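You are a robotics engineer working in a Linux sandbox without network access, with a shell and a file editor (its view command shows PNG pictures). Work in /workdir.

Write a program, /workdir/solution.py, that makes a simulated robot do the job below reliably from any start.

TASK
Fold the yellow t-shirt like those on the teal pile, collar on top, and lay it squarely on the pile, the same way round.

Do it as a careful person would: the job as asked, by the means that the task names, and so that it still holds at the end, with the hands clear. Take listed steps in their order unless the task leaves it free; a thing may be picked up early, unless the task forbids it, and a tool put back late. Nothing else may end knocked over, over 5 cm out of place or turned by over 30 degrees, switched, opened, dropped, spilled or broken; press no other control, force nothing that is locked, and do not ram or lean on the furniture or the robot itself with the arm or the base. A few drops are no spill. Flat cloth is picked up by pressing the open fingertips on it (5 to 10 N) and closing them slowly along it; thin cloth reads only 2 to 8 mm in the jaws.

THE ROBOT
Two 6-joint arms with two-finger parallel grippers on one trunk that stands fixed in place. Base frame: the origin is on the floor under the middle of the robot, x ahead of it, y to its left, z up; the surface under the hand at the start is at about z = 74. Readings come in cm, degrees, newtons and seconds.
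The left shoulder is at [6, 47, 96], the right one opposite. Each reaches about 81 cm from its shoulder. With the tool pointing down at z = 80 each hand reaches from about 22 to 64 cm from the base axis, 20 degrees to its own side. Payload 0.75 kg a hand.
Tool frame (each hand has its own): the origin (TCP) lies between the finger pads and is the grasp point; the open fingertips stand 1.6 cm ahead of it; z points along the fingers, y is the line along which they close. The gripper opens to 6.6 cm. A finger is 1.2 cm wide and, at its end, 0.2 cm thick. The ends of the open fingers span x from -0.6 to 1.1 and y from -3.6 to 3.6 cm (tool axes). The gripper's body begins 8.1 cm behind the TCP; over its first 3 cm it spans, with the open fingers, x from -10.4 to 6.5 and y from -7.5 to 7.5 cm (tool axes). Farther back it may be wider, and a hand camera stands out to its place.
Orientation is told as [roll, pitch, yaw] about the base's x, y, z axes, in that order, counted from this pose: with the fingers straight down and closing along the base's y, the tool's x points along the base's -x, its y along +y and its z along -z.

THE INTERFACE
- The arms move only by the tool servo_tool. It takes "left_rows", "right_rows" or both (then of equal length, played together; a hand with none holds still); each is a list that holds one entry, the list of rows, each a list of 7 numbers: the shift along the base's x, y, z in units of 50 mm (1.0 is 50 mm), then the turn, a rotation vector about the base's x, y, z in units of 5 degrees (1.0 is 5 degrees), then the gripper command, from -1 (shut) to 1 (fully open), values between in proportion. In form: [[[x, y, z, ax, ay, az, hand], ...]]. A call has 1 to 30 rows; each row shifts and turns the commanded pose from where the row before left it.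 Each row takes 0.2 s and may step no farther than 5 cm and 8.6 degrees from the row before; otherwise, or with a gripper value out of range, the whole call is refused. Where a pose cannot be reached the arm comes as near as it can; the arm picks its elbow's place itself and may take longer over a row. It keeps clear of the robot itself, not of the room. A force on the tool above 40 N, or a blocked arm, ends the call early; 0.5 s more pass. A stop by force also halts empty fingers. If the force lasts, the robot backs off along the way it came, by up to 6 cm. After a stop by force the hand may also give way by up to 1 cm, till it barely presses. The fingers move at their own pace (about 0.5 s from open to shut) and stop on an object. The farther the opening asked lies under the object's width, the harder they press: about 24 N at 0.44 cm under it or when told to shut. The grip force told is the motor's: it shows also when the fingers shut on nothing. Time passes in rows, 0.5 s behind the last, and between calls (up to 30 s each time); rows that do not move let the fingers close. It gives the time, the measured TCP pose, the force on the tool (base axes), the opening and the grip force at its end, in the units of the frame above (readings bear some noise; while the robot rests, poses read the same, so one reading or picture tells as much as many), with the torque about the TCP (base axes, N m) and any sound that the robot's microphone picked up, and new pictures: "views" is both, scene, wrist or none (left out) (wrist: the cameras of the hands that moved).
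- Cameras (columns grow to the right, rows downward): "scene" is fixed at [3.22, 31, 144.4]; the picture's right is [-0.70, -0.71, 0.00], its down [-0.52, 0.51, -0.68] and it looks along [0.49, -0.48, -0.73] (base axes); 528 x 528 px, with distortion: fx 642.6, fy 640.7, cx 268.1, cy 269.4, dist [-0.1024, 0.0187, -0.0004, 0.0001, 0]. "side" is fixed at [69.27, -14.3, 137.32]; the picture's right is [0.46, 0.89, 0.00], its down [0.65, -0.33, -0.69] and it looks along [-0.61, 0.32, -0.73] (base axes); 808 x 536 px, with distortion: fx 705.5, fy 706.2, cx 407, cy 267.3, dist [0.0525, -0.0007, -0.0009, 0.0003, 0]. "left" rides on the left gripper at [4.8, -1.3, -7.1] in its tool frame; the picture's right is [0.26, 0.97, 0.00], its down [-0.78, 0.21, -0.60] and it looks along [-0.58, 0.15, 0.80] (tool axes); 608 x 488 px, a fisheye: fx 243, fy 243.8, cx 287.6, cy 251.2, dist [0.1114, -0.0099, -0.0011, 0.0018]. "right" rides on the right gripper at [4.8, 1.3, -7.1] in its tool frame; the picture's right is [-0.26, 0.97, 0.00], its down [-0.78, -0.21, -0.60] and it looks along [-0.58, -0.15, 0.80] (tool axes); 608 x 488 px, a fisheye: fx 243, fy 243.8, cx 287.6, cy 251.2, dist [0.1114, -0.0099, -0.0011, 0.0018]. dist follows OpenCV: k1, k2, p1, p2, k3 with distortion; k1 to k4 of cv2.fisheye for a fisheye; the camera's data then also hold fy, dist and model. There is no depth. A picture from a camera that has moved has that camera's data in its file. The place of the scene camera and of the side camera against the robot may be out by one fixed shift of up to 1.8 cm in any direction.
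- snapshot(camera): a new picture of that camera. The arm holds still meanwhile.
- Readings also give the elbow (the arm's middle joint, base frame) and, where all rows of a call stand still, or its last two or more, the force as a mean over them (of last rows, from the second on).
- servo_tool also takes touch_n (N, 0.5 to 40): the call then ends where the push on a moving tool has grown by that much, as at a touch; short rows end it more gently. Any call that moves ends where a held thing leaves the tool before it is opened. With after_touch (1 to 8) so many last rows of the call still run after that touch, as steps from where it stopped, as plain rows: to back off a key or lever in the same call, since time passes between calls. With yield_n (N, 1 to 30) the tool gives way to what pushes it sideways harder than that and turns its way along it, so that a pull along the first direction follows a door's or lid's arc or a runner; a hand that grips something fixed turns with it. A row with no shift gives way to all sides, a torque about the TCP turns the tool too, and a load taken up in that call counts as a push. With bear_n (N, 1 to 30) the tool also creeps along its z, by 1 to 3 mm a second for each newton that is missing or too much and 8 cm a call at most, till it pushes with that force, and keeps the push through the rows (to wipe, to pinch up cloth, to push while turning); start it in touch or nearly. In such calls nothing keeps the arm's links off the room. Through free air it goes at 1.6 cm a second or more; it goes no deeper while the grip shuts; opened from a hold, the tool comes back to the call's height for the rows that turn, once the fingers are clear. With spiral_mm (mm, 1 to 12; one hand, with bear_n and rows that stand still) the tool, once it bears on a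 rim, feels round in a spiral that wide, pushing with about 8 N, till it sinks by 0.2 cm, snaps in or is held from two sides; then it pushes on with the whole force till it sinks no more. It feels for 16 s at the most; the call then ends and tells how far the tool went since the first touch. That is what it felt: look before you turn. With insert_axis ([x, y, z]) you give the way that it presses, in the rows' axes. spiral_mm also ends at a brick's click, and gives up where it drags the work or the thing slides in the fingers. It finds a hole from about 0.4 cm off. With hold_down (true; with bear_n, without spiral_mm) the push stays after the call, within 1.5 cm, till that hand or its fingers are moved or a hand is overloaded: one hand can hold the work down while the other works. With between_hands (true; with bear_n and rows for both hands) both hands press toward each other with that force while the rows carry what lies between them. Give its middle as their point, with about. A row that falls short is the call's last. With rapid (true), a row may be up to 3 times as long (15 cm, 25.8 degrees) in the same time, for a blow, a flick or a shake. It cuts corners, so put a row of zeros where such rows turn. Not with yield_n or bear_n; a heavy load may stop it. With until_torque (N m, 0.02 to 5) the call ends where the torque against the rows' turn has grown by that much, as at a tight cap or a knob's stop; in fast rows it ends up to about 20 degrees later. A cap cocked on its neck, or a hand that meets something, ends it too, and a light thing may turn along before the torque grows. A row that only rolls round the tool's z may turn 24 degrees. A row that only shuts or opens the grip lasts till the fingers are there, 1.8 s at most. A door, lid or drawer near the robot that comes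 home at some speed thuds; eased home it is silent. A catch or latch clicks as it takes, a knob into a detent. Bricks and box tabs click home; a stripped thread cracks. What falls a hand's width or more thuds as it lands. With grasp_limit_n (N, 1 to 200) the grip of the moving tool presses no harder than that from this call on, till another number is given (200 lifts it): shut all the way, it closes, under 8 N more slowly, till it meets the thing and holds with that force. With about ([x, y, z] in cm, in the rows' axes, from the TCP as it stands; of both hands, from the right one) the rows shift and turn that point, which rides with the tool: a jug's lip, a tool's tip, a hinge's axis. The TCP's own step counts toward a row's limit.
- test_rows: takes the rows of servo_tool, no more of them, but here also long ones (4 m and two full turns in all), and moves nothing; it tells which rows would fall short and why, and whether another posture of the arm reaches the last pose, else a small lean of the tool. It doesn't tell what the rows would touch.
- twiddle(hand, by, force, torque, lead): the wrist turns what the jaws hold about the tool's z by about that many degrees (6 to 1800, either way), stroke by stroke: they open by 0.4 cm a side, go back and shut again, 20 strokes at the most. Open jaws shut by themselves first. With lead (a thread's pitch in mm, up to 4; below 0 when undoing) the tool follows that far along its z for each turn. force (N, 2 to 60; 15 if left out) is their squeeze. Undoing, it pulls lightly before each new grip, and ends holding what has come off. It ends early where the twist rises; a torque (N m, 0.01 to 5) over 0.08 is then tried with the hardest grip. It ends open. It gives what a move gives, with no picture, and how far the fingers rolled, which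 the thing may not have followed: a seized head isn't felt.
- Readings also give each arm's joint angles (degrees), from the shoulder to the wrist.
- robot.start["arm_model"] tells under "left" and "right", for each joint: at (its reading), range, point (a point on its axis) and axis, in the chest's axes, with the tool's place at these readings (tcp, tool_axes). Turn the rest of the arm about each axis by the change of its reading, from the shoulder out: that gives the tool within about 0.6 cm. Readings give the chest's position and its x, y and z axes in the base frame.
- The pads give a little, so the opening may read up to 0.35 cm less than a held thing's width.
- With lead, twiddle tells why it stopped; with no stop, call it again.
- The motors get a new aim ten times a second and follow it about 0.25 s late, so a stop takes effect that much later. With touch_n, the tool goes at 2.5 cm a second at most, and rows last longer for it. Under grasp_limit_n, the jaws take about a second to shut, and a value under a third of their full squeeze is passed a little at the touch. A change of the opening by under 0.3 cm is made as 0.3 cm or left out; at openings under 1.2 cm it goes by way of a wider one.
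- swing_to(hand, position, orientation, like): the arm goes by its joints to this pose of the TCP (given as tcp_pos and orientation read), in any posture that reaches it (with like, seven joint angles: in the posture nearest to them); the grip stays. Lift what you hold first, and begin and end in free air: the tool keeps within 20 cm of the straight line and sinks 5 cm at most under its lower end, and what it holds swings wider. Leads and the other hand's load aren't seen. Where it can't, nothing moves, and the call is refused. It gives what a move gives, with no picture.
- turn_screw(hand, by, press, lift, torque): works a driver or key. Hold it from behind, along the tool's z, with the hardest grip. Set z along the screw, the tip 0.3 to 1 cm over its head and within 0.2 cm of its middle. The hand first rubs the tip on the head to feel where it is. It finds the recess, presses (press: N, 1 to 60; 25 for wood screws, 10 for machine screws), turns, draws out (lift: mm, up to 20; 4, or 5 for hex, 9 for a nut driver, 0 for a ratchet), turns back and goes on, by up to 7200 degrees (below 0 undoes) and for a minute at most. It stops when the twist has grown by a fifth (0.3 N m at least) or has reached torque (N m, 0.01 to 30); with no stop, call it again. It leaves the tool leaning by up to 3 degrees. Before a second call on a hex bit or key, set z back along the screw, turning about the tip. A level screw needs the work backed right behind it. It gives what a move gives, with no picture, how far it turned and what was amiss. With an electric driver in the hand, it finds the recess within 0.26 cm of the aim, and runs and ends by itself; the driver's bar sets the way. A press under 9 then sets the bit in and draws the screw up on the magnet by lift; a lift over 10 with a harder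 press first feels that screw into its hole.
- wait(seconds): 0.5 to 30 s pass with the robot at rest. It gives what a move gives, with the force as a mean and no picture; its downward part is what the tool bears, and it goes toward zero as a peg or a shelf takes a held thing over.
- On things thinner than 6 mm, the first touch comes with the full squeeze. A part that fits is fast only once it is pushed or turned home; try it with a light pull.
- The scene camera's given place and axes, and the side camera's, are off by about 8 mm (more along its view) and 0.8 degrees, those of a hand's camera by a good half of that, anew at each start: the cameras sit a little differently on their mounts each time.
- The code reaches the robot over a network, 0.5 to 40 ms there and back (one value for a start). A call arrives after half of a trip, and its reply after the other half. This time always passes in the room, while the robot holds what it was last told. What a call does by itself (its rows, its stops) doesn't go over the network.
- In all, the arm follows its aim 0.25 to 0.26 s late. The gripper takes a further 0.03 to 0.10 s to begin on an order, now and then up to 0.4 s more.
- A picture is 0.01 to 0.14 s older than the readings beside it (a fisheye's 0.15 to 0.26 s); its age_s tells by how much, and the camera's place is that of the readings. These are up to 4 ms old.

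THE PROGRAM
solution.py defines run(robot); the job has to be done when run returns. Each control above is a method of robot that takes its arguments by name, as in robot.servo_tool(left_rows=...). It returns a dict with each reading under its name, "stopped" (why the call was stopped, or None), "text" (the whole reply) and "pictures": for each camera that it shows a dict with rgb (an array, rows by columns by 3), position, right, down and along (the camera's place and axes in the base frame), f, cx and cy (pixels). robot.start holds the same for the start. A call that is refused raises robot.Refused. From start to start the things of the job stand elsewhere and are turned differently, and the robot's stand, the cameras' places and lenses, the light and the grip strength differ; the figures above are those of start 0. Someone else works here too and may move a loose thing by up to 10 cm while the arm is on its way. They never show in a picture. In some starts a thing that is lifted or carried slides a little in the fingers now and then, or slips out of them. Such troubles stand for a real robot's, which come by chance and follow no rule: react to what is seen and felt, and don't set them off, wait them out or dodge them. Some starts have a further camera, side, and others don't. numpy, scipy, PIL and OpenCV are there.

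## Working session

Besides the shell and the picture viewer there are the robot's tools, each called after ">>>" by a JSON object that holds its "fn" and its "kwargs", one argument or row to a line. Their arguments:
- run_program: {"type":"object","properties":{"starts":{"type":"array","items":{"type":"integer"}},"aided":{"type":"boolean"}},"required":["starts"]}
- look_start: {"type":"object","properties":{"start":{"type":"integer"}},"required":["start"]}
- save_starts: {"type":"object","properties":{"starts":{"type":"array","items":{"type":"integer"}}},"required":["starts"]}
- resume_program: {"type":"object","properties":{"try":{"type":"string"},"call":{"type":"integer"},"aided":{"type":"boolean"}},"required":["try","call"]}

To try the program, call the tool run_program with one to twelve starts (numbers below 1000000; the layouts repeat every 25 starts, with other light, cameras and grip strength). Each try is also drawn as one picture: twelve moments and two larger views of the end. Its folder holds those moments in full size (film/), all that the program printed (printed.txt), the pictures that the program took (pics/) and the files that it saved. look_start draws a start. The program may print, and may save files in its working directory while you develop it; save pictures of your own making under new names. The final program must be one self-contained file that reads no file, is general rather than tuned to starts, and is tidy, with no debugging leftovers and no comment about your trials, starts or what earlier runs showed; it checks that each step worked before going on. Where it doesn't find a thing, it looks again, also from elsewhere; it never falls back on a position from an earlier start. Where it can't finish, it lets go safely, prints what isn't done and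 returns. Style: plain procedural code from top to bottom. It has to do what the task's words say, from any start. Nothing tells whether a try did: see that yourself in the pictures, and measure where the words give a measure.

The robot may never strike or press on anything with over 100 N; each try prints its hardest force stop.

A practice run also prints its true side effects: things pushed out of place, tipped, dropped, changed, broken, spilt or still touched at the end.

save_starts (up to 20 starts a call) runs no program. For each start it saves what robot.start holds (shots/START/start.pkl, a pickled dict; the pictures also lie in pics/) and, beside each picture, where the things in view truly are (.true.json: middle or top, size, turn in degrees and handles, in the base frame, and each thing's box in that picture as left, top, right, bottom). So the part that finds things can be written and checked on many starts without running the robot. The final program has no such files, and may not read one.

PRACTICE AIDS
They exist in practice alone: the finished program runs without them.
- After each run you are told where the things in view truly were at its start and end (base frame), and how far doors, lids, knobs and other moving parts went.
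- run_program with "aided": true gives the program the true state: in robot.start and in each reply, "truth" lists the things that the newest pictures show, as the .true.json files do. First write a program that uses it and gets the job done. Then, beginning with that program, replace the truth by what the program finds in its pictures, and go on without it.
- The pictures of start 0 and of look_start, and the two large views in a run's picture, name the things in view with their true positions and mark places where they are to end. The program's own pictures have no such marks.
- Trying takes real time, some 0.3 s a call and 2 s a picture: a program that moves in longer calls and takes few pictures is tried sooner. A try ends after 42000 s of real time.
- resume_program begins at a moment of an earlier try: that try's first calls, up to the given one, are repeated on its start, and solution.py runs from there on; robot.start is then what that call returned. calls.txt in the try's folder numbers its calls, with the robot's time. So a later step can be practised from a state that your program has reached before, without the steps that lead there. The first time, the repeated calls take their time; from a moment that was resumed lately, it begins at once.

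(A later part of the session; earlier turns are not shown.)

```bash
cd /workdir && mkdir -p dev/src_079 && cp src/* dev/src_079/; cat src/c_fold.py
```

```text
# ---------------------------------------------------------------- folded garments

PILE_TOP = TABLE + 4.2
PILE_EDGE = PILE_TOP - 1.4     # the height at which the top shirt is widest
PACKET_EDGE = 1.0              # and that of the folded yellow shirt above what it lies on


def rectangle(size):
    return np.array([[1, 1], [1, -1], [-1, -1], [-1, 1]]) * np.asarray(size) / 2


def collar_shape(size):
    """The outline of a folded shirt with its collar ahead."""
    half = size * np.array([[-0.5, 0.43], [-0.455, 0.5], [0.41, 0.5], [0.5, 0.25], [0.455, 0.125]])
    return np.r_[half, half[::-1] * [1, -1]]


def fit_box(points, grain, shape, frame, size):
    """The frame and size, near the given ones, at which an outline fits edge points, and how badly it does."""
    def misses(numbers):
        return beyond(shape(numbers[3:]), to_frame(numbers, points)) / grain

    numbers = robust_fit(misses, np.r_[frame, size], np.array([4, 4, 8, 2, 2]))
    return {'frame': numbers[:3], 'size': numbers[3:], 'miss': np.log1p(misses(numbers) ** 2).mean()}


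def look_over(rig, spot):
    """Views of a spot from three sides, by the right hand."""
    lift_hands(rig)
    move(rig, {'left': [REST['left']]})
    views = []
    for heading in (0, -70, -130):
        x, y = spot - 3 * direction(heading)
        views += look_from(rig, {'right': np.array([max(x, 30), y, 98, heading, -5, 0, FULL_OPENING])})
    return views


def locate_pile(rig, spot):
    """The frame, towards the collar, and the size of the teal pile near a spot."""
    for _ in range(4):
        views = look_over(rig, spot)
        patch = patch_of(rig, views, 'teal', PILE_EDGE)
        if patch is None:
            spot = np.array([spot[0], max(spot[1] - 15, -60)])
            continue
        middle, size, angle = cv2.minAreaRect(patch.astype(np.float32))
        if np.linalg.norm(middle - spot) < 6:
            angle = (angle + 90 * (size[0] < size[1]) + 90) % 180 - 90
            points, grain = edge_points(rig, views, 'teal', PILE_EDGE)
            fits = [fit_box(points, grain, collar_shape, [*middle, angle + flip], sorted(size, reverse=True))
                    for flip in (0, 180)]
            pile = min(fits, key=lambda fit: fit['miss'])
            if pile['miss'] < 1.5:
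                return {**pile, 'size': pile['size'] + 1}
        spot = np.array(middle)
    raise RuntimeError('the teal pile was not found')


# ---------------------------------------------------------------- handling cloth

HAND_ON = {1: 'left', -1: 'right'}
REST = mirrored(36, 23, 95, 0, 0)
CLEAR = 87.0                   # fingertips this high pass over everything on the table
NEAREST = 22.0                 # fingertips on the table keep this far ahead, or the hand meets the robot's stand
FARTHEST = 74.0                # and they get no farther than this from their shoulder


def overreach(rig, hand, point):
    return np.linalg.norm(point - rig[hand]['points'][1, :2]) - FARTHEST


def lift_hands(rig):
    low = {hand: [changed(rig[hand]['place'], z=CLEAR)] for hand in HANDS if rig[hand]['place'][2] < CLEAR - 2}
    if low:
        move(rig, low)


def rest(rig):
    """Take each hand back to its own side, from where both can go anywhere without crossing."""
    lift_hands(rig)
    move(rig, {hand: [place] for hand, place in REST.items()})


def look_over_shirt(rig):
    rest(rig)
    return [view for spot in ((30, 15, 97, 0, -3), (50, 12, 97, -10, 8)) for view in look_from(rig, mirrored(*spot))]


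def relocate(rig, shirt):
    """Look at the shirt, wherever it now lies, and bring its frame and fold lines up to date."""
    for _ in range(3):
        views = look_over_shirt(rig)
        fits = [locate_shirt(rig, views, shirt, shirt['frame'])]
        patch = patch_of(rig, views, 'yellow', CLOTH)
        if fits[0]['miss'] > 3 and patch is not None:
            outline, angles = folded_outline(shirt['half'], shirt['folds']), shirt['frame'][2] + np.arange(-45, 46, 5)
            fits.append(locate_shirt(rig, views, shirt, rough_frame(patch, outline, angles)))
        best = min(fits, key=lambda fit: fit['miss'])
        if best['miss'] < 8:
            shirt.update(best)
            return views
    raise RuntimeError('the shirt has lost its shape')


def press_down(rig, places, force):
    """Set the fingertips on the cloth and bear on it, allowing for the way that they creep outward then."""
    creep = {hand: 0.06 * force * direction(bearing(place[:2] - rig[hand]['points'][1, :2]))
             for hand, place in places.items()}
    for rises, pace in (((6, 2), 4), ((0.2,), 1)):
        move(rig, {hand: [place + np.r_[-creep[hand], rise, 0, 0, 0, 0] for rise in rises]
                   for hand, place in places.items()}, pace)
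    rows = {hand: np.array([[0] * 6 + [grip_command(place[6])]] * 5) for hand, place in places.items()}
    play(rig, rows, bear_n=force, insert_axis=[0, 0, -1])


def holding(rig, hand):
    return rig['now'][hand + '_opening'] > 0.12


def closing_rows(place, point):
    """Rows that shut the fingers in six steps while the hand slides to a point, most slowly on flat cloth."""
    beats = 3 if place[2] <= CLOTH else 1
    openings = np.repeat(np.linspace(place[6], 0, 7), beats)[beats - beats // 2:][:6 * beats]
    shift = (point - place[:2]) / len(openings) / 5
    return np.array([[*shift, 0, 0, 0, 0, grip_command(opening)] for opening in openings] + [[0] * 6 + [-1]])


def pinch(rig, places, points):
    """Press the open fingers on the cloth, shut them while each hand slides to its point, and lift."""
    press_down(rig, places, 7)
    rows = {hand: closing_rows(place, points[hand]) for hand, place in places.items()}
    done = play(rig, rows, bear_n=7, insert_axis=[0, 0, -1])
    if all(done < len(r) for r in rows.values()):
        play(rig, {hand: r[done:] for hand, r in rows.items()}, bear_n=7, insert_axis=[0, 0, -1])
    for hand, place in places.items():
        rig[hand]['place'] = np.r_[fingertips(rig, hand), place[3:6], 0]
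    follow(rig, {hand: [changed(rig[hand]['place'], x=max(points[hand][0], NEAREST + 0.5), z=place[2] + 3.3)]
                 for hand, place in places.items()}, 1.8)


def make_grip(point, edges, ways, lean, outer, height=CLOTH, slide=(0, 0), tilt=0):
    """How to pinch at a point inside edges (bearing outward, distance), in one of some ways (heading, opening).

    The finger on the outer side (1 for left of the heading, -1 for right) does the closing, while the hand slides.
    """
    return {'aim': point, 'point': point, 'edges': edges, 'ways': ways, 'lean': lean, 'outer': outer,
            'height': height, 'slide': np.array(slide), 'tilt': tilt, 'deeper': 0}


def grip_place(rig, hand, grip):
    """The place at which the open fingers come down, in the first of a grip's ways that is in easy reach."""
    for heading, opening in grip['ways']:
        opening = min(opening + grip['deeper'], FULL_OPENING)
        middle = grip['point'] + grip['outer'] * opening / 2 * direction(heading + 90)
        place = lean_to_reach(rig, hand, [*middle, grip['height'], heading, grip['lean'], grip['tilt'], opening])
        if abs(place[4] - grip['lean']) < 5:
            break
    return place


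def place_above(rig, hand, grip):
    """A place over a grip from which the hand's camera sees it."""
    x, y, _, heading, lean = grip_place(rig, hand, grip)[:5]
    x, y = [x, y] - 0.16 * max(0, lean - 10) * direction(heading)
    return np.array([x, y, max(CLEAR + 2, grip['height'] + 12), heading, lean, 0, FULL_OPENING])


def take_hold(rig, grips, outline):
    """Look closely at each grip's edges and pinch there; a hand that comes up empty tries again, then farther in.

    Gives False, with both hands empty, if the cloth no longer lies within its outline or a hand gets no hold.
    """
    empty = dict(grips)
    for deeper in (0, 0, 0.4, 0.8, 1.2):
        views = look_from(rig, {hand: place_above(rig, hand, grip) for hand, grip in empty.items()})
        height = np.mean([grip['height'] for grip in empty.values()]) + 0.1
        if len(empty) == 2 and not lies_as_seen(rig, views, 'yellow', outline, height, 1.6):
            return False
        for view, grip in zip(views, empty.values()):
            for angle, distance in grip['edges']:
                edge = edge_near(rig, [view], grip['point'] + distance * direction(angle), direction(angle), height)
                grip['point'] = edge - (distance + deeper) * direction(angle)
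            grip['point'][0], grip['deeper'] = max(grip['point'][0], NEAREST), deeper
        pinch(rig, {hand: grip_place(rig, hand, grip) for hand, grip in empty.items()},
              {hand: grip['point'] + grip['slide'] for hand, grip in empty.items()})
        empty = {hand: grip for hand, grip in grips.items() if not holding(rig, hand)}
        if not empty:
            return True
    lay_down(rig)
    return False


def let_go(rig, pushes):
    """Open the fingers while each hand pushes on, which unrolls what it held, and lift it away."""
    paths = {}
    for hand, push in pushes.items():
        place, push = rig[hand]['place'], np.r_[push, np.zeros(5)]
        paths[hand] = [changed(place + share * push, opening=opening) for share, opening in ((0.3, 1.3), (0.7, 2.6))]
        paths[hand] += [changed(place + push, opening=2.6), changed(place + push, opening=2.6, z=CLEAR)]
    if follow(rig, paths, 3) < 4:
        for hand in pushes:
            opened = changed(rig[hand]['place'], opening=2.6)
            follow(rig, {hand: [opened, opened, changed(opened, z=CLEAR), REST[hand]]}, 3)


def lay_down(rig):
    """Lower whatever the hands hold, where they are, and let it go."""
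    places = {hand: rig[hand]['place'] for hand in HANDS if rig[hand]['place'][6] == 0 and holding(rig, hand)}
    if places:
        follow(rig, {hand: [changed(place, z=min(place[2], PILE_TOP + 2))] for hand, place in places.items()}, 2)
        let_go(rig, {hand: np.zeros(2) for hand in places})


def turn_over(rig, paths, pushes):
    """Carry the held cloth along the paths and let it go there. Gives whether that was done.

    If it slips from a hand on the first half of the way, the other hand lays it back; later, that goes on alone.
    """
    starts = {hand: changed(rig[hand]['place'], z=CLOTH + 1.5) for hand in paths}
    done = follow(rig, {hand: path[:-2] for hand, path in paths.items()}, 2.5)
    if done < 4 and not all(holding(rig, hand) for hand in paths):
        move(rig, {hand: [*path[:done][::-1], starts[hand]] for hand, path in paths.items()}, 2)
        let_go(rig, {hand: -pushes[hand] for hand in paths})
        return False
    for _ in range(3):
        done += follow(rig, {hand: path[done:] for hand, path in paths.items()}, 1.5)
        if all(done == len(path) for path in paths.values()):
            let_go(rig, {hand: pushes[hand] for hand in paths})
            return True
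    raise RuntimeError('an arm was stopped while it carried the cloth')


def leading_spots(shirt, goal):
    """For each hand a spot on the shirt, at the edge that leads on the way to a frame, a heading and a least lean.

    On a folded side the hand at the hip leans, which keeps it clear of the other forearm.
    """
    ahead, aside = to_frame(shirt['frame'], to_table(goal, [24, 0])) - [24, 0]
    shoulders = {side: [39, side * 5.5] if side in shirt['folds'] else [36.5, side * 15] for side in HAND_ON}
    hips = {side: [8, side * (5.5 if side in shirt['folds'] else 10)] for side in HAND_ON}
    if abs(ahead) > abs(aside):
        return {HAND_ON[side]: (spot, -side * 40, 0) for side, spot in (shoulders if ahead > 0 else hips).items()}
    side = int(np.sign(aside))
    return {HAND_ON[-side]: (hips[side], side * 85, 28 * (side in shirt['folds'])),
            HAND_ON[side]: (shoulders[side], -side * 25, 0)}


def slide_shirt(rig, shirt, goal):
    """Draw the shirt over the table to a new frame, with two shut hands pressed on it."""
    frame, spots = shirt['frame'], leading_spots(shirt, goal)
    starts = {}
    for hand, (spot, heading, lean) in spots.items():
        while spot[0] > WAIST and max(overreach(rig, hand, to_table(f, spot)) for f in (frame, goal)) > -1.5:
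            spot[0] -= 0.5
        ends = [lean_to_reach(rig, hand, [*to_table(f, spot), CLOTH, heading, lean, 0, 0]) for f in (frame, goal)]
        starts[hand] = changed(ends[0], lean=max(end[4] for end in ends))
    rest(rig)
    move(rig, {hand: [changed(start, z=CLEAR)] for hand, start in starts.items()})
    press_down(rig, starts, 4)
    ways = {hand: to_table(goal, spots[hand][0]) - fingertips(rig, hand)[:2] for hand in starts}
    count = min(int(max(map(np.linalg.norm, ways.values())) / 1.2) + 2, 30)
    rows = {hand: np.array([[*(way + 0.4 * way / np.linalg.norm(way)) / count / 5, 0, 0, 0, 0, -1]] * count)
            for hand, way in ways.items()}
    play(rig, rows, bear_n=4, insert_axis=[0, 0, -1])
    settle(rig, starts)
    shirt['frame'] = np.array(goal, float)


# ---------------------------------------------------------------- the side folds

HEM_REACH = 4.3                # the hem's middle lies this far from the side being folded, for the far arm to reach
CHEST = 31.0                   # along the shirt, where the sleeves come to lie
CUFF_DEPTH = 2.6               # how far inside the edge the cuff is pinched
HEM_DEPTH = {1: 2.2, -1: 1.5}  # and the hem's corner, on the left and on the right
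SLIDE_TURN = (4, 8)            # one slide turns the shirt no more than this, with no side or one side folded
HAND_ROOM = 3.5                # the left cuff is drawn in by this much, as furniture may stand right beside it


def working_frame(shirt, side, pile):
    """Where the shirt should lie for both hands to reach a side, clear of the pile and of things on the left."""
    frame, half = shirt['frame'], shirt['half']
    angle = np.sign(frame[2]) * max(0, abs(frame[2]) - SLIDE_TURN[len(shirt['folds'])])
    goal = np.array([NEAREST + 1.5 + max(0, side * half[HEM, 1] * direction(angle)[1]), -side * HEM_REACH, angle])
    if 1 not in shirt['folds']:
        goal[1] -= max(0, to_table(goal, half[CUFF_HIGH])[1] - shirt['leftmost'] + HAND_ROOM * (side > 0))
    outline = folded_outline(half, shirt['folds'])
    while beyond(rectangle(pile['size']), to_frame(pile['frame'], to_table(goal, outline))).min() < 1.5:
        goal[1] += 0.25
    return goal


def bring_in_reach(rig, shirt, side, pile):
    """Slide the shirt, if need be, sideways and then lengthwise until a side can be folded."""
    for attempt in range(6):
        frame, goal = shirt['frame'], working_frame(shirt, side, pile)
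        shifts = to_table(goal, [[0, 0], [CHEST, 0]]) - to_table(frame, [[0, 0], [CHEST, 0]])
        room = side < 0 or to_table(frame, shirt['half'][CUFF_HIGH])[1] < shirt['leftmost'] - HAND_ROOM + 1
        between = side * frame[1] < -0.5 and -side * to_table(frame, [CHEST, 0])[1] < 7.5
        ahead = goal[0] - frame[0]
        if not room or abs(frame[2]) > 9 or not between and np.abs(shifts[:, 1]).max() > 1.5:
            goal[0] = frame[0] + np.clip(ahead, *0.4 * abs(shifts[:, 1].mean()) * np.array([-1, 1]))
        elif not -1.5 < ahead < (0.9 if attempt < 2 else 2):
            goal = np.r_[to_table(frame, [ahead + 0.3, 0]), frame[2]]
        else:
            return
        slide_shirt(rig, shirt, goal)
        relocate(rig, shirt)
    raise RuntimeError('the shirt could not be drawn within reach')


def cuff_grip(shirt, side):
    """The grip across the cuff, a little above its middle."""
    frame, half = shirt['frame'], shirt['half']
    heading = frame[2] + side * bearing(half[CUFF_HIGH] - half[CUFF_LOW])
    point = to_table(frame, (0.4 * half[CUFF_LOW] + 0.6 * half[CUFF_HIGH]) * [1, side])
    point -= CUFF_DEPTH * direction(heading + side * 90)
    return make_grip(point, [(heading + side * 90, CUFF_DEPTH)], [(heading, CUFF_DEPTH + 1)], 20 * (side > 0), side)


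def hem_grip(shirt, side):
    """The grip at the hem's corner, aslant so that the other side's arm gets there past the stand."""
    frame, depth = shirt['frame'], HEM_DEPTH[side]
    point = to_table(frame, [1, side * (shirt['half'][HEM, 1] - depth)])
    edges = [(frame[2] + 180, 1), (frame[2] + side * 90, depth)]
    ways = [(heading, (depth + 0.7) / direction(heading - frame[2])[0]) for heading in -side * np.arange(45, 66, 2)]
    return make_grip(point, edges * 2, ways, -25, side, slide=1.4 * direction(frame[2]), tilt=-2.5 * (side > 0))


def side_paths(rig, shirt, side, grips, edge):
    """The arcs on which the hands turn a side over a line that lies at a distance from the shirt's middle."""
    frame, paths = shirt['frame'], {}
    for hand, grip in grips.items():
        start = rig[hand]['place'][3:6]
        if hand == HAND_ON[side]:
            slack, ahead, height, swing = 1.2, -0.5, 1.6 + 0.7 * (-side in shirt['folds']), 0.8
            end = np.array([2 * frame[2] - start[0], 8, 0])
        else:
            slack, ahead, height, swing = 1.0, 1.4, 1.5, 1.0
            end = np.array([0, -12, side * 30])
        along, across = to_frame(frame, grip['aim']) - [0, side * grip['deeper']]
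        radius = side * across - edge - slack - 0.9 * grip['deeper']
        paths[hand] = []
        for angle in (50, 70, 90, 110, 130, 150, 165, 180):
            inward, up = radius * (direction(angle) * [-1, 1] + [1, 0])
            x, y = to_table(frame, [along + ahead, across - side * inward])
            pose = start + (end - start) * min((angle - 30) / 120, 1)
            paths[hand].append(np.array([max(x, NEAREST), y, CLOTH + height + swing * up, *pose, 0]))
    return paths


def side_grips(shirt, side):
    return {HAND_ON[side]: cuff_grip(shirt, side), HAND_ON[-side]: hem_grip(shirt, side)}


def turn_side_over(rig, shirt, side, grips, edge):
    """Carry what the grips hold of a side over its fold line. Gives whether that was done."""
    inward = direction(shirt['frame'][2] - side * 90)
    pushes = {HAND_ON[side]: 3.2 * inward, HAND_ON[-side]: inward}
    return turn_over(rig, side_paths(rig, shirt, side, grips, edge), pushes)


def tuck_in(rig, shirt, side, edge):
    """Make sure that a folded side ends at its line; a hem corner or a cuff that lies beyond is folded in anew."""
    for _ in range(4):
        views = relocate(rig, shirt)
        frame, patch = shirt['frame'], patch_of(rig, views, 'yellow', CLOTH)
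        tip = patch[np.argsort(patch @ direction(frame[2] + side * 90))[-8:]].mean(axis=0)
        along, across = to_frame(frame, tip)
        if side * across < edge + 1.5:
            return
        hand, corner = (HAND_ON[side], CUFF_HIGH) if along > WAIST else (HAND_ON[-side], HEM)
        grip = side_grips(shirt, side)[hand]
        grip['point'] = grip['aim'] + tip - to_table(frame, shirt['half'][corner] * [1, side])
        rest(rig)
        if take_hold(rig, {hand: grip}, shirt['outline']):
            turn_side_over(rig, shirt, side, {hand: grip}, edge)
    raise RuntimeError(f'the {HAND_ON[side]} side sticks out')


def fold_side(rig, shirt, side, pile):
    """Turn one side of the shirt, with its sleeve, over onto the back."""
    edge = pile['size'][1] / 2
    for _ in range(4):
        bring_in_reach(rig, shirt, side, pile)
        grips = side_grips(shirt, side)
        rest(rig)
        if take_hold(rig, grips, shirt['outline']) and turn_side_over(rig, shirt, side, grips, edge):
            shirt['folds'][side] = np.full(3, edge - 0.3)
            tuck_in(rig, shirt, side, edge)
            return
        relocate(rig, shirt)
    raise RuntimeError(f'the {HAND_ON[side]} side could not be folded in')


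def fold_sides(rig, shirt, pile):
    """Fold both sides in, first the one that is in reach, which leaves a strip."""
    relocate(rig, shirt)
    first = -1 if shirt['frame'][1] > 0.5 else 1
    for side in (first, -first):
        fold_side(rig, shirt, side, pile)


# ---------------------------------------------------------------- the fold in half

def shoulder_grips(shirt):
    """The grips that take each shoulder together with the side folded onto it."""
    frame, half, grips = shirt['frame'], shirt['half'], {}
    inset, down = 2.3, 3.2
    for hand, side in SIDE.items():
        across = shirt['folds'][side][2] - inset
        along = np.interp(across, half[[COLLAR, SHOULDER], 1], half[[COLLAR, SHOULDER], 0]) - down
        edges = [(frame[2], down), (frame[2] + side * 90, inset), (frame[2], down)]
        point = to_table(frame, [along, side * across])
        grips[hand] = make_grip(point, edges, [(frame[2] - side * 45, 4.3)], 35, side, CLOTH + 0.2)
    return grips


def peeling_paths(frame, grips):
    """The paths on which the hands bring the shoulders to the hem, turning as the cloth does.

    They run low, so the sleeves stay in, and come down only at the end, so the lower half is not dragged along.
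    """
    paths = {}
    for hand, side in SIDE.items():
        along, across = to_frame(frame, grips[hand]['point']) + [0, side * 0.5]
        landing = 4.5 + grips[hand]['deeper']
        stations = ((along - 0.5, 3.3, 45, 35), (along - 3, 5.5, 45, 35), (along - 8, 8, 65, 35),
                    (along - 20, 8, 90, 35), (landing + 9, 8.3, 122, 42), (landing + 5, 8, 140, 52),
                    (landing + 0.8, 6.8, 140, 52), (landing, 2.5, 120, 35))
        paths[hand] = [np.array([*to_table(frame, [ahead, across]), CLOTH + up, frame[2] - side * heading, lean, 0, 0])
                       for ahead, up, heading, lean in stations]
    return paths


def fold_in_half(rig, shirt):
    """Take the strip by its shoulders and peel the chest over onto the lower half, which brings the collar on top."""
    for _ in range(5):
        frame, grips = shirt['frame'], shoulder_grips(shirt)
        pushes = {hand: 3 * direction(frame[2] + side * 165) for hand, side in SIDE.items()}
        if max(overreach(rig, hand, grip['point']) for hand, grip in grips.items()) > 0 or frame[0] < NEAREST - 1:
            slide_shirt(rig, shirt, np.array([NEAREST + 1, 0, 0]))
        elif take_hold(rig, grips, shirt['outline']) and turn_over(rig, peeling_paths(frame, grips), pushes):
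            return
        relocate(rig, shirt)
    raise RuntimeError('the shirt could not be folded in half')
```

```bash
cd /workdir && cat src/d_pile.py
```

```text
# ---------------------------------------------------------------- the folded shirt

WAITING = np.array([53.5, 3.0, 50.0])       # the frame in which the folded shirt waits for the pile
MEETING = np.array([39.2, -23.0, 29.0])     # and one for the pile, at which both hands can draw the shirt onto it


def locate_packet(rig, views, level, guess):
    """The box of the folded yellow shirt, which lies on a level and is turned about as a guessed box is."""
    patch = patch_of(rig, views, 'yellow', level + PACKET_EDGE)
    if patch is None:
        return None
    points, grain = edge_points(rig, views, 'yellow', level + PACKET_EDGE)
    angle = guess['frame'][2] + (cv2.minAreaRect(patch.astype(np.float32))[2] - guess['frame'][2] + 45) % 90 - 45
    fits = [fit_box(points, grain, rectangle, [*patch.mean(axis=0), start], guess['size'])
            for start in (guess['frame'][2], angle)]
    return min(fits, key=lambda fit: fit['miss'])


def look_at_packet(rig, guess):
    """The box of the folded shirt on the table, as both hands see it."""
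    x, y = guess['frame'][:2]
    for height in (97, 104, 104):
        rest(rig)
        views = [view for ahead, heading in ((-8, 0), (4, -25)) for view in look_from(rig, {
            hand: np.array([np.clip(x + ahead, 30, 58), y + side * 13, height, side * heading, 0, 0, FULL_OPENING])
            for hand, side in SIDE.items()})]
        packet = locate_packet(rig, views, TABLE, guess)
        if packet and np.linalg.norm(packet['frame'][:2] - [x, y]) < 8:
            return packet
        x, y = packet['frame'][:2] if packet else (44, 0)
    raise RuntimeError('the folded shirt was not found')


def press_and_draw(rig, paths):
    """Press shut fingers on the cloth and draw it along over the table."""
    move(rig, {hand: [changed(path[0], z=CLEAR)] for hand, path in paths.items()})
    press_down(rig, {hand: path[0] for hand, path in paths.items()}, 4)
    settle(rig, paths)
    follow(rig, {hand: [changed(place, z=rig[hand]['place'][2]) for place in path[1:]] for hand, path in paths.items()},
           2.0, bear_n=4, insert_axis=[0, 0, -1])
    settle(rig, paths)
    lift_hands(rig)


def turn_round(rig, packet):
    """Turn and shift the folded shirt to its waiting place, with a hand pressed on either side of its middle."""
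    for _ in range(3):
        frames = np.linspace(packet['frame'], WAITING, 20)
        middle = frames[:, 2].mean()
        spot = 8.2 * direction(np.clip(82 - middle, -33, 33))
        poses = {'left': [-35, 0, 0], 'right': [35, 10, 10]}
        press_and_draw(rig, {hand: [np.r_[to_table(frame, side * spot), CLOTH + 0.6, poses[hand], 0]
                                    + [0, 0, 0, frame[2] - middle, 0, 0, 0] for frame in frames]
                             for hand, side in SIDE.items()})
        packet = look_at_packet(rig, {**packet, 'frame': WAITING})
        if is_near(packet['frame'], WAITING, 4, 15):
            return packet
    raise RuntimeError('the folded shirt could not be turned round')


def is_near(frame, goal, distance, angle):
    return np.hypot(np.linalg.norm(frame[:2] - goal[:2]) / distance, (frame[2] - goal[2]) / angle) < 1


# ---------------------------------------------------------------- sliding the pile

GYRATION = 8.2                 # mean distance of the pile's underside from its middle
STAND = 19.0                   # the robot's stand ends here
RIGHTMOST = -62.0              # the pile's middle is pushed no farther to the right


def near_edge(frames, size):
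    """How far ahead of the robot the pile begins, in one frame or in each of several."""
    return frames[..., 0] - np.abs(direction(frames[..., 2])).T @ size / 2


def arc_frames(start, way, length, angle, shares):
    """The pile's frames at shares of an arc on which it turns by an angle, pushed square to one of its sides."""
    chord = length * shares * np.sinc(shares * angle / 360) * direction(start[2] + way + shares * angle / 2)
    return start + np.array([*chord, shares * angle]).T


def arc_towards(start, goal):
    """The way, length and angle of the arc that ends nearest to a frame."""
    angle, offset = goal[2] - start[2], goal[:2] - start[:2]
    way = 90 * round((bearing(offset) - start[2] - angle / 2) / 90)
    return (way + 90) % 360 - 90, offset @ direction(start[2] + way + angle / 2) / np.sinc(angle / 360) + 0.01, angle


def make_stroke(start, arc, size):
    """The path of the two open fingers that push the pile along an arc. Its strain is 1 at the end of the side."""
    way, length, angle = arc
    depth, width = size[::-1] / 2 if way % 180 else size / 2 + [1.5 * (way == 180), 0]
    offset = -GYRATION ** 2 * np.radians(angle) / length
    frames = arc_frames(start, *arc, np.linspace(0, 1, int(length / 2 + abs(angle) / 6) + 2))
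    headings = frames[:, 2] + way
    aside = np.clip(offset, 4.7 - width, width - 4.7)
    tips = frames[:, :2] + (aside * direction(headings + 90) - (depth - 0.1) * direction(headings)).T
    return {'frames': frames, 'tips': np.r_[[tips[0] - 3 * direction(headings[0])], tips],
            'headings': np.r_[headings[0], headings], 'length': length + abs(angle) / 6,
            'strain': abs(offset) / (width - 2.5)}


def stroke_cost(rig, stroke, size, obstacle):
    """How long and how doubtful a stroke is: strained, near the stand or an obstacle, far out or hard to reach."""
    frames, tips = stroke['frames'], stroke['tips']
    nearest = near_edge(frames, size)
    margins = [nearest.min() - min(STAND + 1, nearest[0] - 1.5), tips[:, 0].min() - STAND - 8.3,
               frames[:, 1].min() - min(RIGHTMOST, frames[0, 1] - 2), 5 * (1 - stroke['strain']),
               57 - np.linalg.norm(tips - rig['right']['points'][1, :2], axis=1).max()]
    if obstacle:
        rim = np.r_[rectangle(size), (rectangle(size) + np.roll(rectangle(size), 1, axis=0)) / 2]
        fingers = [tips + side * 3.5 * direction(stroke['headings'] + 90).T for side in (1, -1)]
        points = np.concatenate(fingers + [to_table(frame, rim) for frame in frames])
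        margins.append(beyond(rectangle(obstacle['size']), to_frame(obstacle['frame'], points)).min() - 1)
    doubt = np.interp(margins, [-100, 0, 2], [10000, 12, 0]).sum()
    return 25 + stroke['length'] + 15 * stroke['strain'] ** 2 + doubt


def next_stroke(rig, pile, goal, leeway, obstacle):
    """The first stroke of the best way found, in up to three strokes, to bring the pile within a leeway of a goal."""
    chance, ways = np.random.default_rng(0), []
    for detours in [0] * 100 + [1, 2, 2] * 6000:
        arcs = [(90 * chance.integers(-1, 3), length, min(7 * length, 70) * chance.uniform(-1, 1))
                for length in chance.triangular(1.5, 3, 30, detours)]
        frames = [pile['frame']]
        for arc in arcs:
            frames.append(arc_frames(frames[-1], *arc, 1))
        arcs.append(arc_towards(frames[-1], goal + chance.normal(0, 0.3, 3) * leeway))
        miss = np.linalg.norm((arc_frames(frames[-1], *arcs[-1], 1) - goal) / leeway)
        if miss < 0.8:
            strokes = [make_stroke(frame, arc, pile['size']) for frame, arc in zip(frames, arcs)]
            cost = sum(stroke_cost(rig, stroke, pile['size'], obstacle) for stroke in strokes)
            ways.append((cost + 100 * miss ** 2, strokes[0]))
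    return min(ways, key=lambda way: way[0])[1]


def come_down_beside(rig, place, heading):
    """Lower the right hand by feel beside the pile, farther back if it meets anything. Gives where it got down."""
    for back in (0, 2.5, 5):
        low = place - np.r_[back * direction(heading), np.zeros(5)]
        move(rig, {'right': [changed(low, z=CLEAR + 2), changed(low, z=PILE_TOP + 2)]})
        if follow(rig, {'right': [low]}, 2, touch_n=14) or fingertips(rig, 'right')[2] < TABLE + 2:
            return low
        lift_hands(rig)
    raise RuntimeError('the fingers found no room beside the pile')


def wrist_bend(rig, place):
    """How far the right wrist bends down at a place; a straight wrist cannot turn the hand freely."""
    roll, bend = joints_for(rig['right'], place, read_joints(rig['now'], 'right'))[3:5]
    return bend * direction(roll)[0]


def pushing_path(rig, stroke):
    """The right hand's places on a stroke; it goes back first where the wrist would not turn so far."""
    twists = stroke['headings'] - bearing((stroke['tips'] - rig['right']['points'][1, :2]).T)
    about = 180 * np.sign(twists[0]) if np.abs(twists).max() > 155 else 0
    for lean in (20, 16, 12, 8, 4):
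        path = [np.array([*tip, TABLE + 1.1, heading - about, -lean if about else lean, 0, FULL_OPENING])
                for tip, heading in zip(stroke['tips'], stroke['headings'])]
        if all(wrist_bend(rig, place) > 9 for place in path):
            break
    return path


def pile_lies_as_seen(rig, pile, stroke):
    views = look_from(rig, {'right': changed(pushing_path(rig, stroke)[0], z=CLEAR + 2)})
    return lies_as_seen(rig, views, 'teal', to_table(pile['frame'], rectangle(pile['size'] - 1)), PILE_EDGE, 2.6)


def push_along(rig, stroke, pile):
    """Push the pile along a stroke by its lowest shirt."""
    path = pushing_path(rig, stroke)
    after = path[-1] - np.r_[2 * direction(stroke['headings'][-1]), np.zeros(5)]
    path[0] = come_down_beside(rig, path[0], stroke['headings'][0])
    if follow(rig, {'right': [*path, path[-1]]}, 2.0) > len(path):
        follow(rig, {'right': [after, changed(after, z=PILE_TOP + 3)]}, 1.0)
    pile['frame'] = stroke['frames'][-1]


def look_at_load(rig, guess):
    """The box of the folded shirt on the pile."""
    for aside in (0, -12, 12):
        load = locate_packet(rig, look_over(rig, guess['frame'][:2] + [0, aside]), PILE_TOP, guess)
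        if load:
            return load
    raise RuntimeError('the folded shirt was not seen on the pile')


def look_at_pile(rig, pile):
    """Bring the pile's frame up to date; once the yellow shirt covers the pile, by way of that."""
    if 'load' in pile:
        frame = look_at_load(rig, pile)['frame'] - [0, 0, pile['load'][2]]
        pile['frame'] = np.r_[to_table(frame, -pile['load'][:2]), frame[2]]
    else:
        frame = locate_pile(rig, pile['frame'][:2])['frame']
        pile['frame'] = np.r_[frame[:2], pile['frame'][2] + (frame[2] - pile['frame'][2] + 90) % 180 - 90]


def slide_pile(rig, pile, goal, leeway, obstacle=None):
    """Push the pile, looking after each stroke, until it is within a leeway of a goal and clear of the stand."""
    for count in range(9):
        clear = near_edge(pile['frame'], pile['size']) > STAND
        if clear and is_near(pile['frame'], goal, *np.multiply(leeway, 1 + 0.1 * count)):
            return
        stroke = next_stroke(rig, pile, goal, np.r_[leeway[0], leeway], obstacle)
        if 'home' in pile or count > 1 or pile_lies_as_seen(rig, pile, stroke):
            pile.setdefault('home', pile['frame'])
            push_along(rig, stroke, pile)
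        look_at_pile(rig, pile)
    raise RuntimeError('the pile could not be slid to its place')


# ---------------------------------------------------------------- onto the pile

TOLERANCE = 2.5                # on a neatly folded shirt's size and edges
# The fold's way onto the pile: how far it is short of its place, and how high over the pile.
# The collar's end trails all the way, which keeps the layers together, but too lightly to catch on the pile.
CLIMB = [(27.5, 1.5), (24, 5.5), (18, 8.5), (12, 11)]
HOVER = [(6.5, 12)]
LANDING = [(4.5, 10), (1.8, 6.5), (0.4, 4), (0, 1.8)]


def fold_corner_grips(packet, pile):
    """The grips at both ends of the fold, on the table or on the pile."""
    frame, grips, inset = packet['frame'], {}, 2.4
    for hand, side in SIDE.items():
        point = to_table(frame, (packet['size'] / 2 - inset) * [-1, side])
        edges = [(frame[2] + 180, inset), (frame[2] + side * 90, inset), (frame[2] + side * 135, 1.3 * inset)]
        on_pile = beyond(rectangle(pile['size']), to_frame(pile['frame'], point[None]))[0] < 1
        grips[hand] = make_grip(point, edges, [(frame[2] - 90 - side * 45, 4.6)], 20 * (side > 0), -1,
                                (PILE_TOP if on_pile else TABLE) + 0.7, tilt=6)
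    return grips


def draw_fold(rig, packet, pile, grips, stations):
    """Draw the held fold through stations over the pile. Gives whether both hands still hold it.

    The cloth trails the hands a little, and the more so the thinner their grip.
    """
    frame, paths = pile['frame'] + [0, 0, 0.17 * (pile['frame'][2] - packet['frame'][2])], {}
    for hand, side in SIDE.items():
        lag = np.interp(rig['now'][hand + '_opening'], [0.16, 0.22, 0.35], [2.1, 1.1, 0.55])
        held = to_frame(packet['frame'], grips[hand]['point']) + [-lag, side * 0.5]
        pose = frame[2] - 90 - side * 45, grips[hand]['lean'], 0
        paths[hand] = [np.array([*to_table(frame, held + [ahead, 0]), PILE_TOP + up, *pose, 0])
                       for ahead, up in stations]
    done = 0
    for _ in range(3):
        done += follow(rig, {hand: path[done:] for hand, path in paths.items()}, 1.4)
        if done == len(stations) or not all(holding(rig, hand) for hand in HANDS):
            break
    return all(holding(rig, hand) for hand in HANDS)


def follow_pile(rig, pile):
    """Bring the pile's place up to date from its near end, seen below the held fold. Gives how far it has slid."""
    rig['now'] = rig['robot'].wait(seconds=0.5)
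    points, grain = edge_points(rig, [take_view(rig, hand) for hand in HANDS], 'teal', PILE_EDGE)
    outline, before = collar_shape(pile['size'] - 1), pile['frame']

    def misses(middle):
        return beyond(outline, to_frame(np.r_[middle, before[2]], points)) / grain

    if len(points) > 100:
        pile['frame'] = np.r_[robust_fit(misses, before[:2], 3), before[2]]
    return np.linalg.norm(pile['frame'] - before)


def land_fold(rig, packet, pile, grips):
    """Draw the held fold over the pile, following that if it slides along, and lower it. Gives whether it held."""
    distance = np.linalg.norm(packet['frame'][:2] - pile['frame'][:2])
    for station in CLIMB:
        if station[0] < distance + 3.5 and not draw_fold(rig, packet, pile, grips, [station]):
            return False
    for _ in range(3):
        if not draw_fold(rig, packet, pile, grips, HOVER):
            return False
        if follow_pile(rig, pile) < 1.5:
            break
    return draw_fold(rig, packet, pile, grips, LANDING)


def draw_onto_pile(rig, packet, pile):
    """Take the folded shirt by the ends of its fold and draw it up onto the pile, anew if it slips. Gives its box."""
    for _ in range(4):
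        grips = fold_corner_grips(packet, pile)
        rest(rig)
        if take_hold(rig, grips, to_table(packet['frame'], rectangle(packet['size']))):
            if land_fold(rig, packet, pile, grips):
                let_go(rig, {hand: 2 * direction(pile['frame'][2] + side * 125) for hand, side in SIDE.items()})
                return look_at_load(rig, {**packet, 'frame': pile['frame']})
            lay_down(rig)
        packet = look_at_packet(rig, packet)
    raise RuntimeError('the folded shirt could not be drawn onto the pile')


def report(load, pile):
    """Say how the folded shirt lies on the pile, and whether that is neat."""
    corners = to_frame(pile['frame'], to_table(load['frame'], rectangle(load['size'])))
    edges = np.abs(np.r_[corners.max(axis=0), -corners.min(axis=0)] - np.tile(pile['size'] / 2, 2)).max()
    sizes = np.abs(load['size'] - pile['size']).max()
    print('The shirt is folded to {:.1f} x {:.1f} cm and lies on the pile,'.format(*load['size']),
          f'turned by {pile["load"][2]:.0f} degrees, its edges within {edges:.1f} cm of the pile\'s.')
    if max(edges, sizes) > TOLERANCE:
        print(f'Not done: its size and edges are not all within {TOLERANCE} cm of those of the pile.')


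# ---------------------------------------------------------------- the job

def fold_onto_pile(rig, pile):
    shirt, views = survey(rig)
    patch = patch_of(rig, views, 'teal', PILE_EDGE)
    pile.update(locate_pile(rig, REST['right'][:2] if patch is None else patch.mean(axis=0)))
    fold_sides(rig, shirt, pile)
    fold_in_half(rig, shirt)
    guess = {'frame': np.r_[to_table(shirt['frame'], [9, 0]), shirt['frame'][2] + 180], 'size': pile['size']}
    packet = look_at_packet(rig, guess)
    if np.abs(packet['size'] - pile['size']).max() > 2 * TOLERANCE:
        raise RuntimeError('the shirt did not come to the size of those on the pile')
    packet = turn_round(rig, packet)
    look_at_pile(rig, pile)
    slide_pile(rig, pile, MEETING, (2.8, 13), packet)
    load = draw_onto_pile(rig, packet, pile)
    pile['load'] = np.r_[to_frame(pile['frame'], load['frame'][:2]), load['frame'][2] - pile['frame'][2]]
    report(load, pile)


def put_pile_back(rig, pile):
    """Slide the pile home, stopping just short of the robot's stand, and take the hands away."""
    if 'home' in pile:
        short = np.clip(STAND + 2.5 - near_edge(pile['home'], pile['size']), 0, 2.3)
        slide_pile(rig, pile, pile['home'] + [short, 0, 0], (1.9 - 0.25 * short, 10))
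    rest(rig)


def run(robot):
    rig = {'robot': robot, 'now': robot.start, **{hand: make_arm(robot.start, hand) for hand in HANDS}}
    pile = {}
    for step, aim in ((fold_onto_pile, 'folding the shirt onto the pile'), (put_pile_back, 'putting the pile back')):
        try:
            step(rig, pile)
        except (RuntimeError, ValueError, robot.Refused) as trouble:
            print(f'Not done: {aim}, since {trouble}.')
            lay_down(rig)
            follow(rig, {hand: [changed(rig[hand]['place'], z=REST[hand][2]), REST[hand]] for hand in HANDS}, 3)
```

>>> {"fn": "run_program", "kwargs": {
  "starts": [900,902,903,905,907,910,911,912,914,920,921,923]
}}

```text
start 900: the program ran to its end; ended at 345 s after 214 calls; force stops 0; side effects: none; picture: runs/079_start900/film.png
truly, at the start (base frame, cm): yellow t-shirt middle [42.2, 4.2, 74.2], its own corners (two of the hem, then the upper outer ends) [[19.1, -12.6, 74.2], [19.0, 20.7, 74.2], [53.6, 29.5, 74.3], [53.8, -21.0, 74.3]], the middle of its top edge [62.5, 4.3, 74.2], 100% lying open; folded teal t-shirt middle [37.1, -42.4, 77.1], turned -88.0 degrees; folded teal t-shirt middle [38.2, -43.1, 75.0], turned -90.0 degrees
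truly, at the end (base frame, cm): yellow t-shirt middle [35.3, -42.9, 79.3], its own corners (two of the hem, then the upper outer ends) [[46.5, -38.1, 79.3], [47.3, -45.2, 79.4], [35.2, -38.2, 79.1], [37.7, -47.9, 79.6]], the middle of its top edge [45.2, -43.2, 79.0], 28% lying open; folded teal t-shirt middle [36.7, -42.5, 77.1], turned -86.0 degrees; folded teal t-shirt middle [38.1, -42.1, 75.0], turned -87.0 degrees
The shirt is folded to 21.6 x 19.7 cm and lies on the pile, turned by 2 degrees, its edges within 1.4 cm of the pile's.

start 902: the program ran to its end; ended at 285 s after 189 calls; force stops 0; side effects: none; picture: runs/079_start902/film.png
truly, at the start (base frame, cm): yellow t-shirt middle [42.3, 5.0, 74.2], its own corners (two of the hem, then the upper outer ends) [[18.1, -10.2, 74.2], [20.3, 23.1, 74.2], [55.4, 29.4, 74.3], [52.1, -21.0, 74.3]], the middle of its top edge [62.5, 3.7, 74.2], 100% lying open; folded teal t-shirt middle [39.9, -40.4, 77.1], turned -109.0 degrees; folded teal t-shirt middle [40.5, -41.3, 75.0], turned -111.0 degrees
truly, at the end (base frame, cm): yellow t-shirt middle [38.8, -39.4, 79.4], its own corners (two of the hem, then the upper outer ends) [[50.4, -40.4, 80.0], [48.6, -45.9, 79.9], [40.7, -34.4, 79.8], [39.1, -45.6, 79.7]], the middle of its top edge [47.8, -44.5, 79.7], 27% lying open; folded teal t-shirt middle [40.1, -40.5, 77.1], turned -113.0 degrees; folded teal t-shirt middle [41.1, -40.8, 75.0], turned -114.0 degrees
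The shirt is folded to 21.3 x 18.6 cm and lies on the pile, turned by -1 degrees, its edges within 1.0 cm of the pile's.

start 903: the program ran to its end; ended at 286 s after 190 calls; force stops 0; side effects: none; picture: runs/079_start903/film.png
truly, at the start (base frame, cm): yellow t-shirt middle [42.7, 1.3, 74.2], its own corners (two of the hem, then the upper outer ends) [[19.2, -14.9, 74.2], [19.9, 18.4, 74.2], [54.7, 26.3, 74.3], [53.7, -24.2, 74.3]], the middle of its top edge [63.0, 0.9, 74.2], 100% lying open; folded teal t-shirt middle [42.5, -36.6, 77.1], turned -91.0 degrees
truly, at the end (base frame, cm): yellow t-shirt middle [40.7, -35.9, 79.2], its own corners (two of the hem, then the upper outer ends) [[52.4, -31.4, 78.8], [52.9, -41.2, 79.8], [42.3, -31.9, 78.9], [43.1, -40.5, 79.5]], the middle of its top edge [50.0, -37.0, 78.7], 30% lying open; folded teal t-shirt middle [42.2, -36.7, 77.1], turned -94.0 degrees; folded teal t-shirt middle [43.4, -36.9, 75.0], turned -94.0 degrees
The shirt is folded to 22.2 x 19.7 cm and lies on the pile, turned by 1 degrees, its edges within 1.1 cm of the pile's.

start 905: the program ran to its end; ended at 337 s after 215 calls; force stops 0; side effects: none; picture: runs/079_start905/film.png
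truly, at the start (base frame, cm): yellow t-shirt middle [42.3, 1.7, 74.2], its own corners (two of the hem, then the upper outer ends) [[19.2, -15.1, 74.2], [19.1, 18.2, 74.2], [53.7, 27.0, 74.3], [53.9, -23.5, 74.3]], the middle of its top edge [62.6, 1.8, 74.2], 100% lying open; folded teal t-shirt middle [38.2, -38.4, 77.1], turned -88.0 degrees; folded teal t-shirt middle [39.3, -39.2, 75.0], turned -91.0 degrees
truly, at the end (base frame, cm): yellow t-shirt middle [36.1, -38.3, 79.2], its own corners (two of the hem, then the upper outer ends) [[47.3, -33.8, 79.2], [48.4, -41.8, 79.4], [36.0, -34.8, 78.8], [39.2, -42.5, 79.5]], the middle of its top edge [45.8, -36.9, 78.8], 29% lying open; folded teal t-shirt middle [37.7, -38.9, 77.1], turned -83.0 degrees; folded teal t-shirt middle [39.0, -38.2, 75.0], turned -85.0 degrees
The shirt is folded to 21.6 x 19.8 cm and lies on the pile, turned by -1 degrees, its edges within 1.3 cm of the pile's.

start 907: the program ran to its end; ended at 392 s after 262 calls; force stops 0; side effects: none; picture: runs/079_start907/film.png
truly, at the start (base frame, cm): yellow t-shirt middle [42.9, 1.9, 74.2], its own corners (two of the hem, then the upper outer ends) [[18.5, -12.7, 74.2], [21.2, 20.4, 74.2], [56.4, 26.2, 74.3], [52.3, -24.1, 74.3]], the middle of its top edge [63.1, 0.3, 74.2], 100% lying open; folded teal t-shirt middle [38.7, -39.4, 77.1], turned -81.0 degrees; folded teal t-shirt middle [40.0, -39.5, 75.0], turned -84.0 degrees
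truly, at the end (base frame, cm): yellow t-shirt middle [60.3, -13.8, 75.6], its own corners (two of the hem, then the upper outer ends) [[64.9, -3.6, 75.6], [71.2, -8.2, 75.4], [55.2, -14.0, 74.5], [64.0, -14.8, 75.8]], the middle of its top edge [66.8, -7.5, 74.6], 26% lying open; folded teal t-shirt middle [38.1, -39.0, 77.1], turned -81.0 degrees; folded teal t-shirt middle [39.4, -38.4, 75.0], turned -81.0 degrees
Not done: folding the shirt onto the pile, since an arm was stopped on its way.

start 910: the program ran to its end; ended at 380 s after 240 calls; force stops 0; side effects: none; picture: runs/079_start910/film.png
truly, at the start (base frame, cm): yellow t-shirt middle [42.5, -1.2, 74.2], its own corners (two of the hem, then the upper outer ends) [[19.5, -18.0, 74.2], [19.2, 15.3, 74.2], [53.8, 24.1, 74.3], [54.2, -26.3, 74.3]], the middle of its top edge [62.8, -1.1, 74.2], 100% lying open; folded teal t-shirt middle [29.7, -39.9, 77.1], turned -88.0 degrees; folded teal t-shirt middle [30.9, -40.6, 75.0], turned -90.0 degrees
truly, at the end (base frame, cm): yellow t-shirt middle [29.5, -39.8, 79.4], its own corners (two of the hem, then the upper outer ends) [[40.9, -35.3, 79.9], [38.2, -41.6, 79.1], [32.4, -35.5, 79.6], [30.8, -41.9, 78.6]], the middle of its top edge [39.3, -40.5, 78.8], 28% lying open; folded teal t-shirt middle [31.5, -40.0, 77.1], turned -90.0 degrees; folded teal t-shirt middle [33.1, -39.9, 75.0], turned -89.0 degrees
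The shirt is folded to 21.7 x 20.1 cm and lies on the pile, turned by 1 degrees, its edges within 0.8 cm of the pile's.

start 911: the program ran to its end; ended at 300 s after 203 calls; force stops 0; side effects: none; picture: runs/079_start911/film.png
truly, at the start (base frame, cm): yellow t-shirt middle [43.4, 6.7, 74.2], its own corners (two of the hem, then the upper outer ends) [[20.9, -10.7, 74.2], [19.7, 22.5, 74.2], [54.0, 32.3, 74.3], [55.8, -18.1, 74.3]], the middle of its top edge [63.7, 7.4, 74.2], 100% lying open; folded teal t-shirt middle [39.9, -30.0, 77.1], turned -100.0 degrees; folded teal t-shirt middle [40.7, -31.4, 75.0], turned -102.0 degrees
truly, at the end (base frame, cm): yellow t-shirt middle [37.8, -30.0, 79.4], its own corners (two of the hem, then the upper outer ends) [[49.5, -28.2, 79.0], [48.7, -34.1, 79.1], [39.3, -24.5, 79.1], [38.7, -36.1, 79.6]], the middle of its top edge [47.2, -32.9, 79.0], 27% lying open; folded teal t-shirt middle [39.6, -29.7, 77.1], turned -99.0 degrees; folded teal t-shirt middle [40.5, -30.7, 75.0], turned -100.0 degrees
The shirt is folded to 21.7 x 18.9 cm and lies on the pile, turned by -0 degrees, its edges within 1.2 cm of the pile's.

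start 912: the program ran to its end; ended at 336 s after 214 calls; force stops 0; side effects: none; picture: runs/079_start912/film.png
truly, at the start (base frame, cm): yellow t-shirt middle [44.1, 8.5, 74.2], its own corners (two of the hem, then the upper outer ends) [[22.0, -9.4, 74.2], [20.0, 23.8, 74.2], [54.1, 34.4, 74.3], [57.0, -16.0, 74.3]], the middle of its top edge [64.4, 9.7, 74.2], 100% lying open; folded teal t-shirt middle [49.0, -35.8, 77.1], turned -105.0 degrees; folded teal t-shirt middle [49.7, -36.9, 75.0], turned -107.0 degrees
truly, at the end (base frame, cm): yellow t-shirt middle [48.1, -34.1, 79.3], its own corners (two of the hem, then the upper outer ends) [[59.6, -31.3, 80.3], [59.0, -40.5, 79.6], [49.5, -30.5, 79.1], [50.3, -38.4, 79.4]], the middle of its top edge [57.7, -35.5, 79.2], 29% lying open; folded teal t-shirt middle [49.7, -34.7, 77.1], turned -102.0 degrees; folded teal t-shirt middle [49.8, -35.3, 75.0], turned -102.0 degrees
The shirt is folded to 22.0 x 19.7 cm and lies on the pile, turned by 2 degrees, its edges within 1.2 cm of the pile's.

start 914: the program ran to its end; ended at 355 s after 230 calls; force stops 0; side effects: none; picture: runs/079_start914/film.png
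truly, at the start (base frame, cm): yellow t-shirt middle [41.5, -1.2, 74.2], its own corners (two of the hem, then the upper outer ends) [[18.7, -18.4, 74.2], [18.0, 14.9, 74.2], [52.4, 24.3, 74.3], [53.6, -26.2, 74.3]], the middle of its top edge [61.8, -0.7, 74.2], 100% lying open; folded teal t-shirt middle [40.8, -47.0, 77.1], turned -73.0 degrees; folded teal t-shirt middle [42.1, -47.0, 75.0], turned -76.0 degrees
truly, at the end (base frame, cm): yellow t-shirt middle [38.6, -47.3, 79.3], its own corners (two of the hem, then the upper outer ends) [[47.7, -39.9, 80.1], [51.0, -47.8, 79.2], [40.2, -43.5, 79.4], [39.8, -49.5, 78.7]], the middle of its top edge [48.0, -44.1, 79.0], 29% lying open; folded teal t-shirt middle [39.9, -47.2, 77.1], turned -73.0 degrees; folded teal t-shirt middle [41.1, -46.5, 75.0], turned -75.0 degrees
The shirt is folded to 21.5 x 20.6 cm and lies on the pile, turned by 0 degrees, its edges within 1.7 cm of the pile's.

start 920: the program ran to its end; ended at 345 s after 215 calls; force stops 0; side effects: none; picture: runs/079_start920/film.png
truly, at the start (base frame, cm): yellow t-shirt middle [43.5, 4.5, 74.2], its own corners (two of the hem, then the upper outer ends) [[20.2, -11.9, 74.2], [20.5, 21.4, 74.2], [55.3, 29.6, 74.3], [54.7, -20.9, 74.3]], the middle of its top edge [63.8, 4.3, 74.2], 100% lying open
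truly, at the end (base frame, cm): yellow t-shirt middle [48.9, -40.4, 79.3], its own corners (two of the hem, then the upper outer ends) [[57.3, -30.2, 79.2], [60.0, -38.2, 79.1], [47.8, -35.4, 79.1], [53.7, -44.4, 80.4]], the middle of its top edge [58.3, -37.4, 79.0], 28% lying open; folded teal t-shirt middle [50.1, -39.9, 77.1], turned -70.0 degrees; folded teal t-shirt middle [51.2, -39.3, 75.0], turned -70.0 degrees
The shirt is folded to 21.7 x 19.3 cm and lies on the pile, turned by 4 degrees, its edges within 1.0 cm of the pile's.

start 921: the program ran to its end; ended at 337 s after 214 calls; force stops 0; side effects: none; picture: runs/079_start921/film.png
truly, at the start (base frame, cm): yellow t-shirt middle [43.9, 4.4, 74.2], its own corners (two of the hem, then the upper outer ends) [[19.0, -9.5, 74.2], [22.8, 23.6, 74.2], [58.2, 28.2, 74.3], [52.4, -22.0, 74.3]], the middle of its top edge [64.1, 2.1, 74.2], 100% lying open; folded teal t-shirt middle [35.8, -42.1, 77.1], turned -80.0 degrees; folded teal t-shirt middle [37.2, -42.0, 75.0], turned -82.0 degrees
truly, at the end (base frame, cm): yellow t-shirt middle [34.6, -42.0, 79.3], its own corners (two of the hem, then the upper outer ends) [[44.6, -34.7, 80.2], [46.7, -41.8, 79.4], [33.5, -39.1, 78.6], [37.9, -46.3, 80.0]], the middle of its top edge [44.1, -41.7, 79.3], 28% lying open; folded teal t-shirt middle [35.6, -42.1, 77.1], turned -79.0 degrees; folded teal t-shirt middle [36.9, -41.4, 75.0], turned -80.0 degrees
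The shirt is folded to 21.8 x 19.3 cm and lies on the pile, turned by -2 degrees, its edges within 0.7 cm of the pile's.

start 923: the program ran to its end; ended at 310 s after 201 calls; force stops 0; side effects: none; picture: runs/079_start923/film.png
truly, at the start (base frame, cm): yellow t-shirt middle [41.4, 2.0, 74.2], its own corners (two of the hem, then the upper outer ends) [[18.1, -14.4, 74.2], [18.5, 18.9, 74.2], [53.2, 27.1, 74.3], [52.6, -23.4, 74.3]], the middle of its top edge [61.7, 1.7, 74.2], 100% lying open; folded teal t-shirt middle [41.4, -46.9, 77.1], turned -103.0 degrees
truly, at the end (base frame, cm): yellow t-shirt middle [39.0, -46.4, 79.3], its own corners (two of the hem, then the upper outer ends) [[51.0, -45.5, 78.9], [49.7, -52.4, 79.2], [41.5, -43.0, 79.0], [40.7, -51.2, 79.6]], the middle of its top edge [48.2, -48.9, 79.0], 29% lying open; folded teal t-shirt middle [40.5, -46.7, 77.1], turned -105.0 degrees; folded teal t-shirt middle [41.6, -47.3, 75.0], turned -106.0 degrees
The shirt is folded to 21.5 x 20.1 cm and lies on the pile, turned by 0 degrees, its edges within 1.6 cm of the pile's.
```

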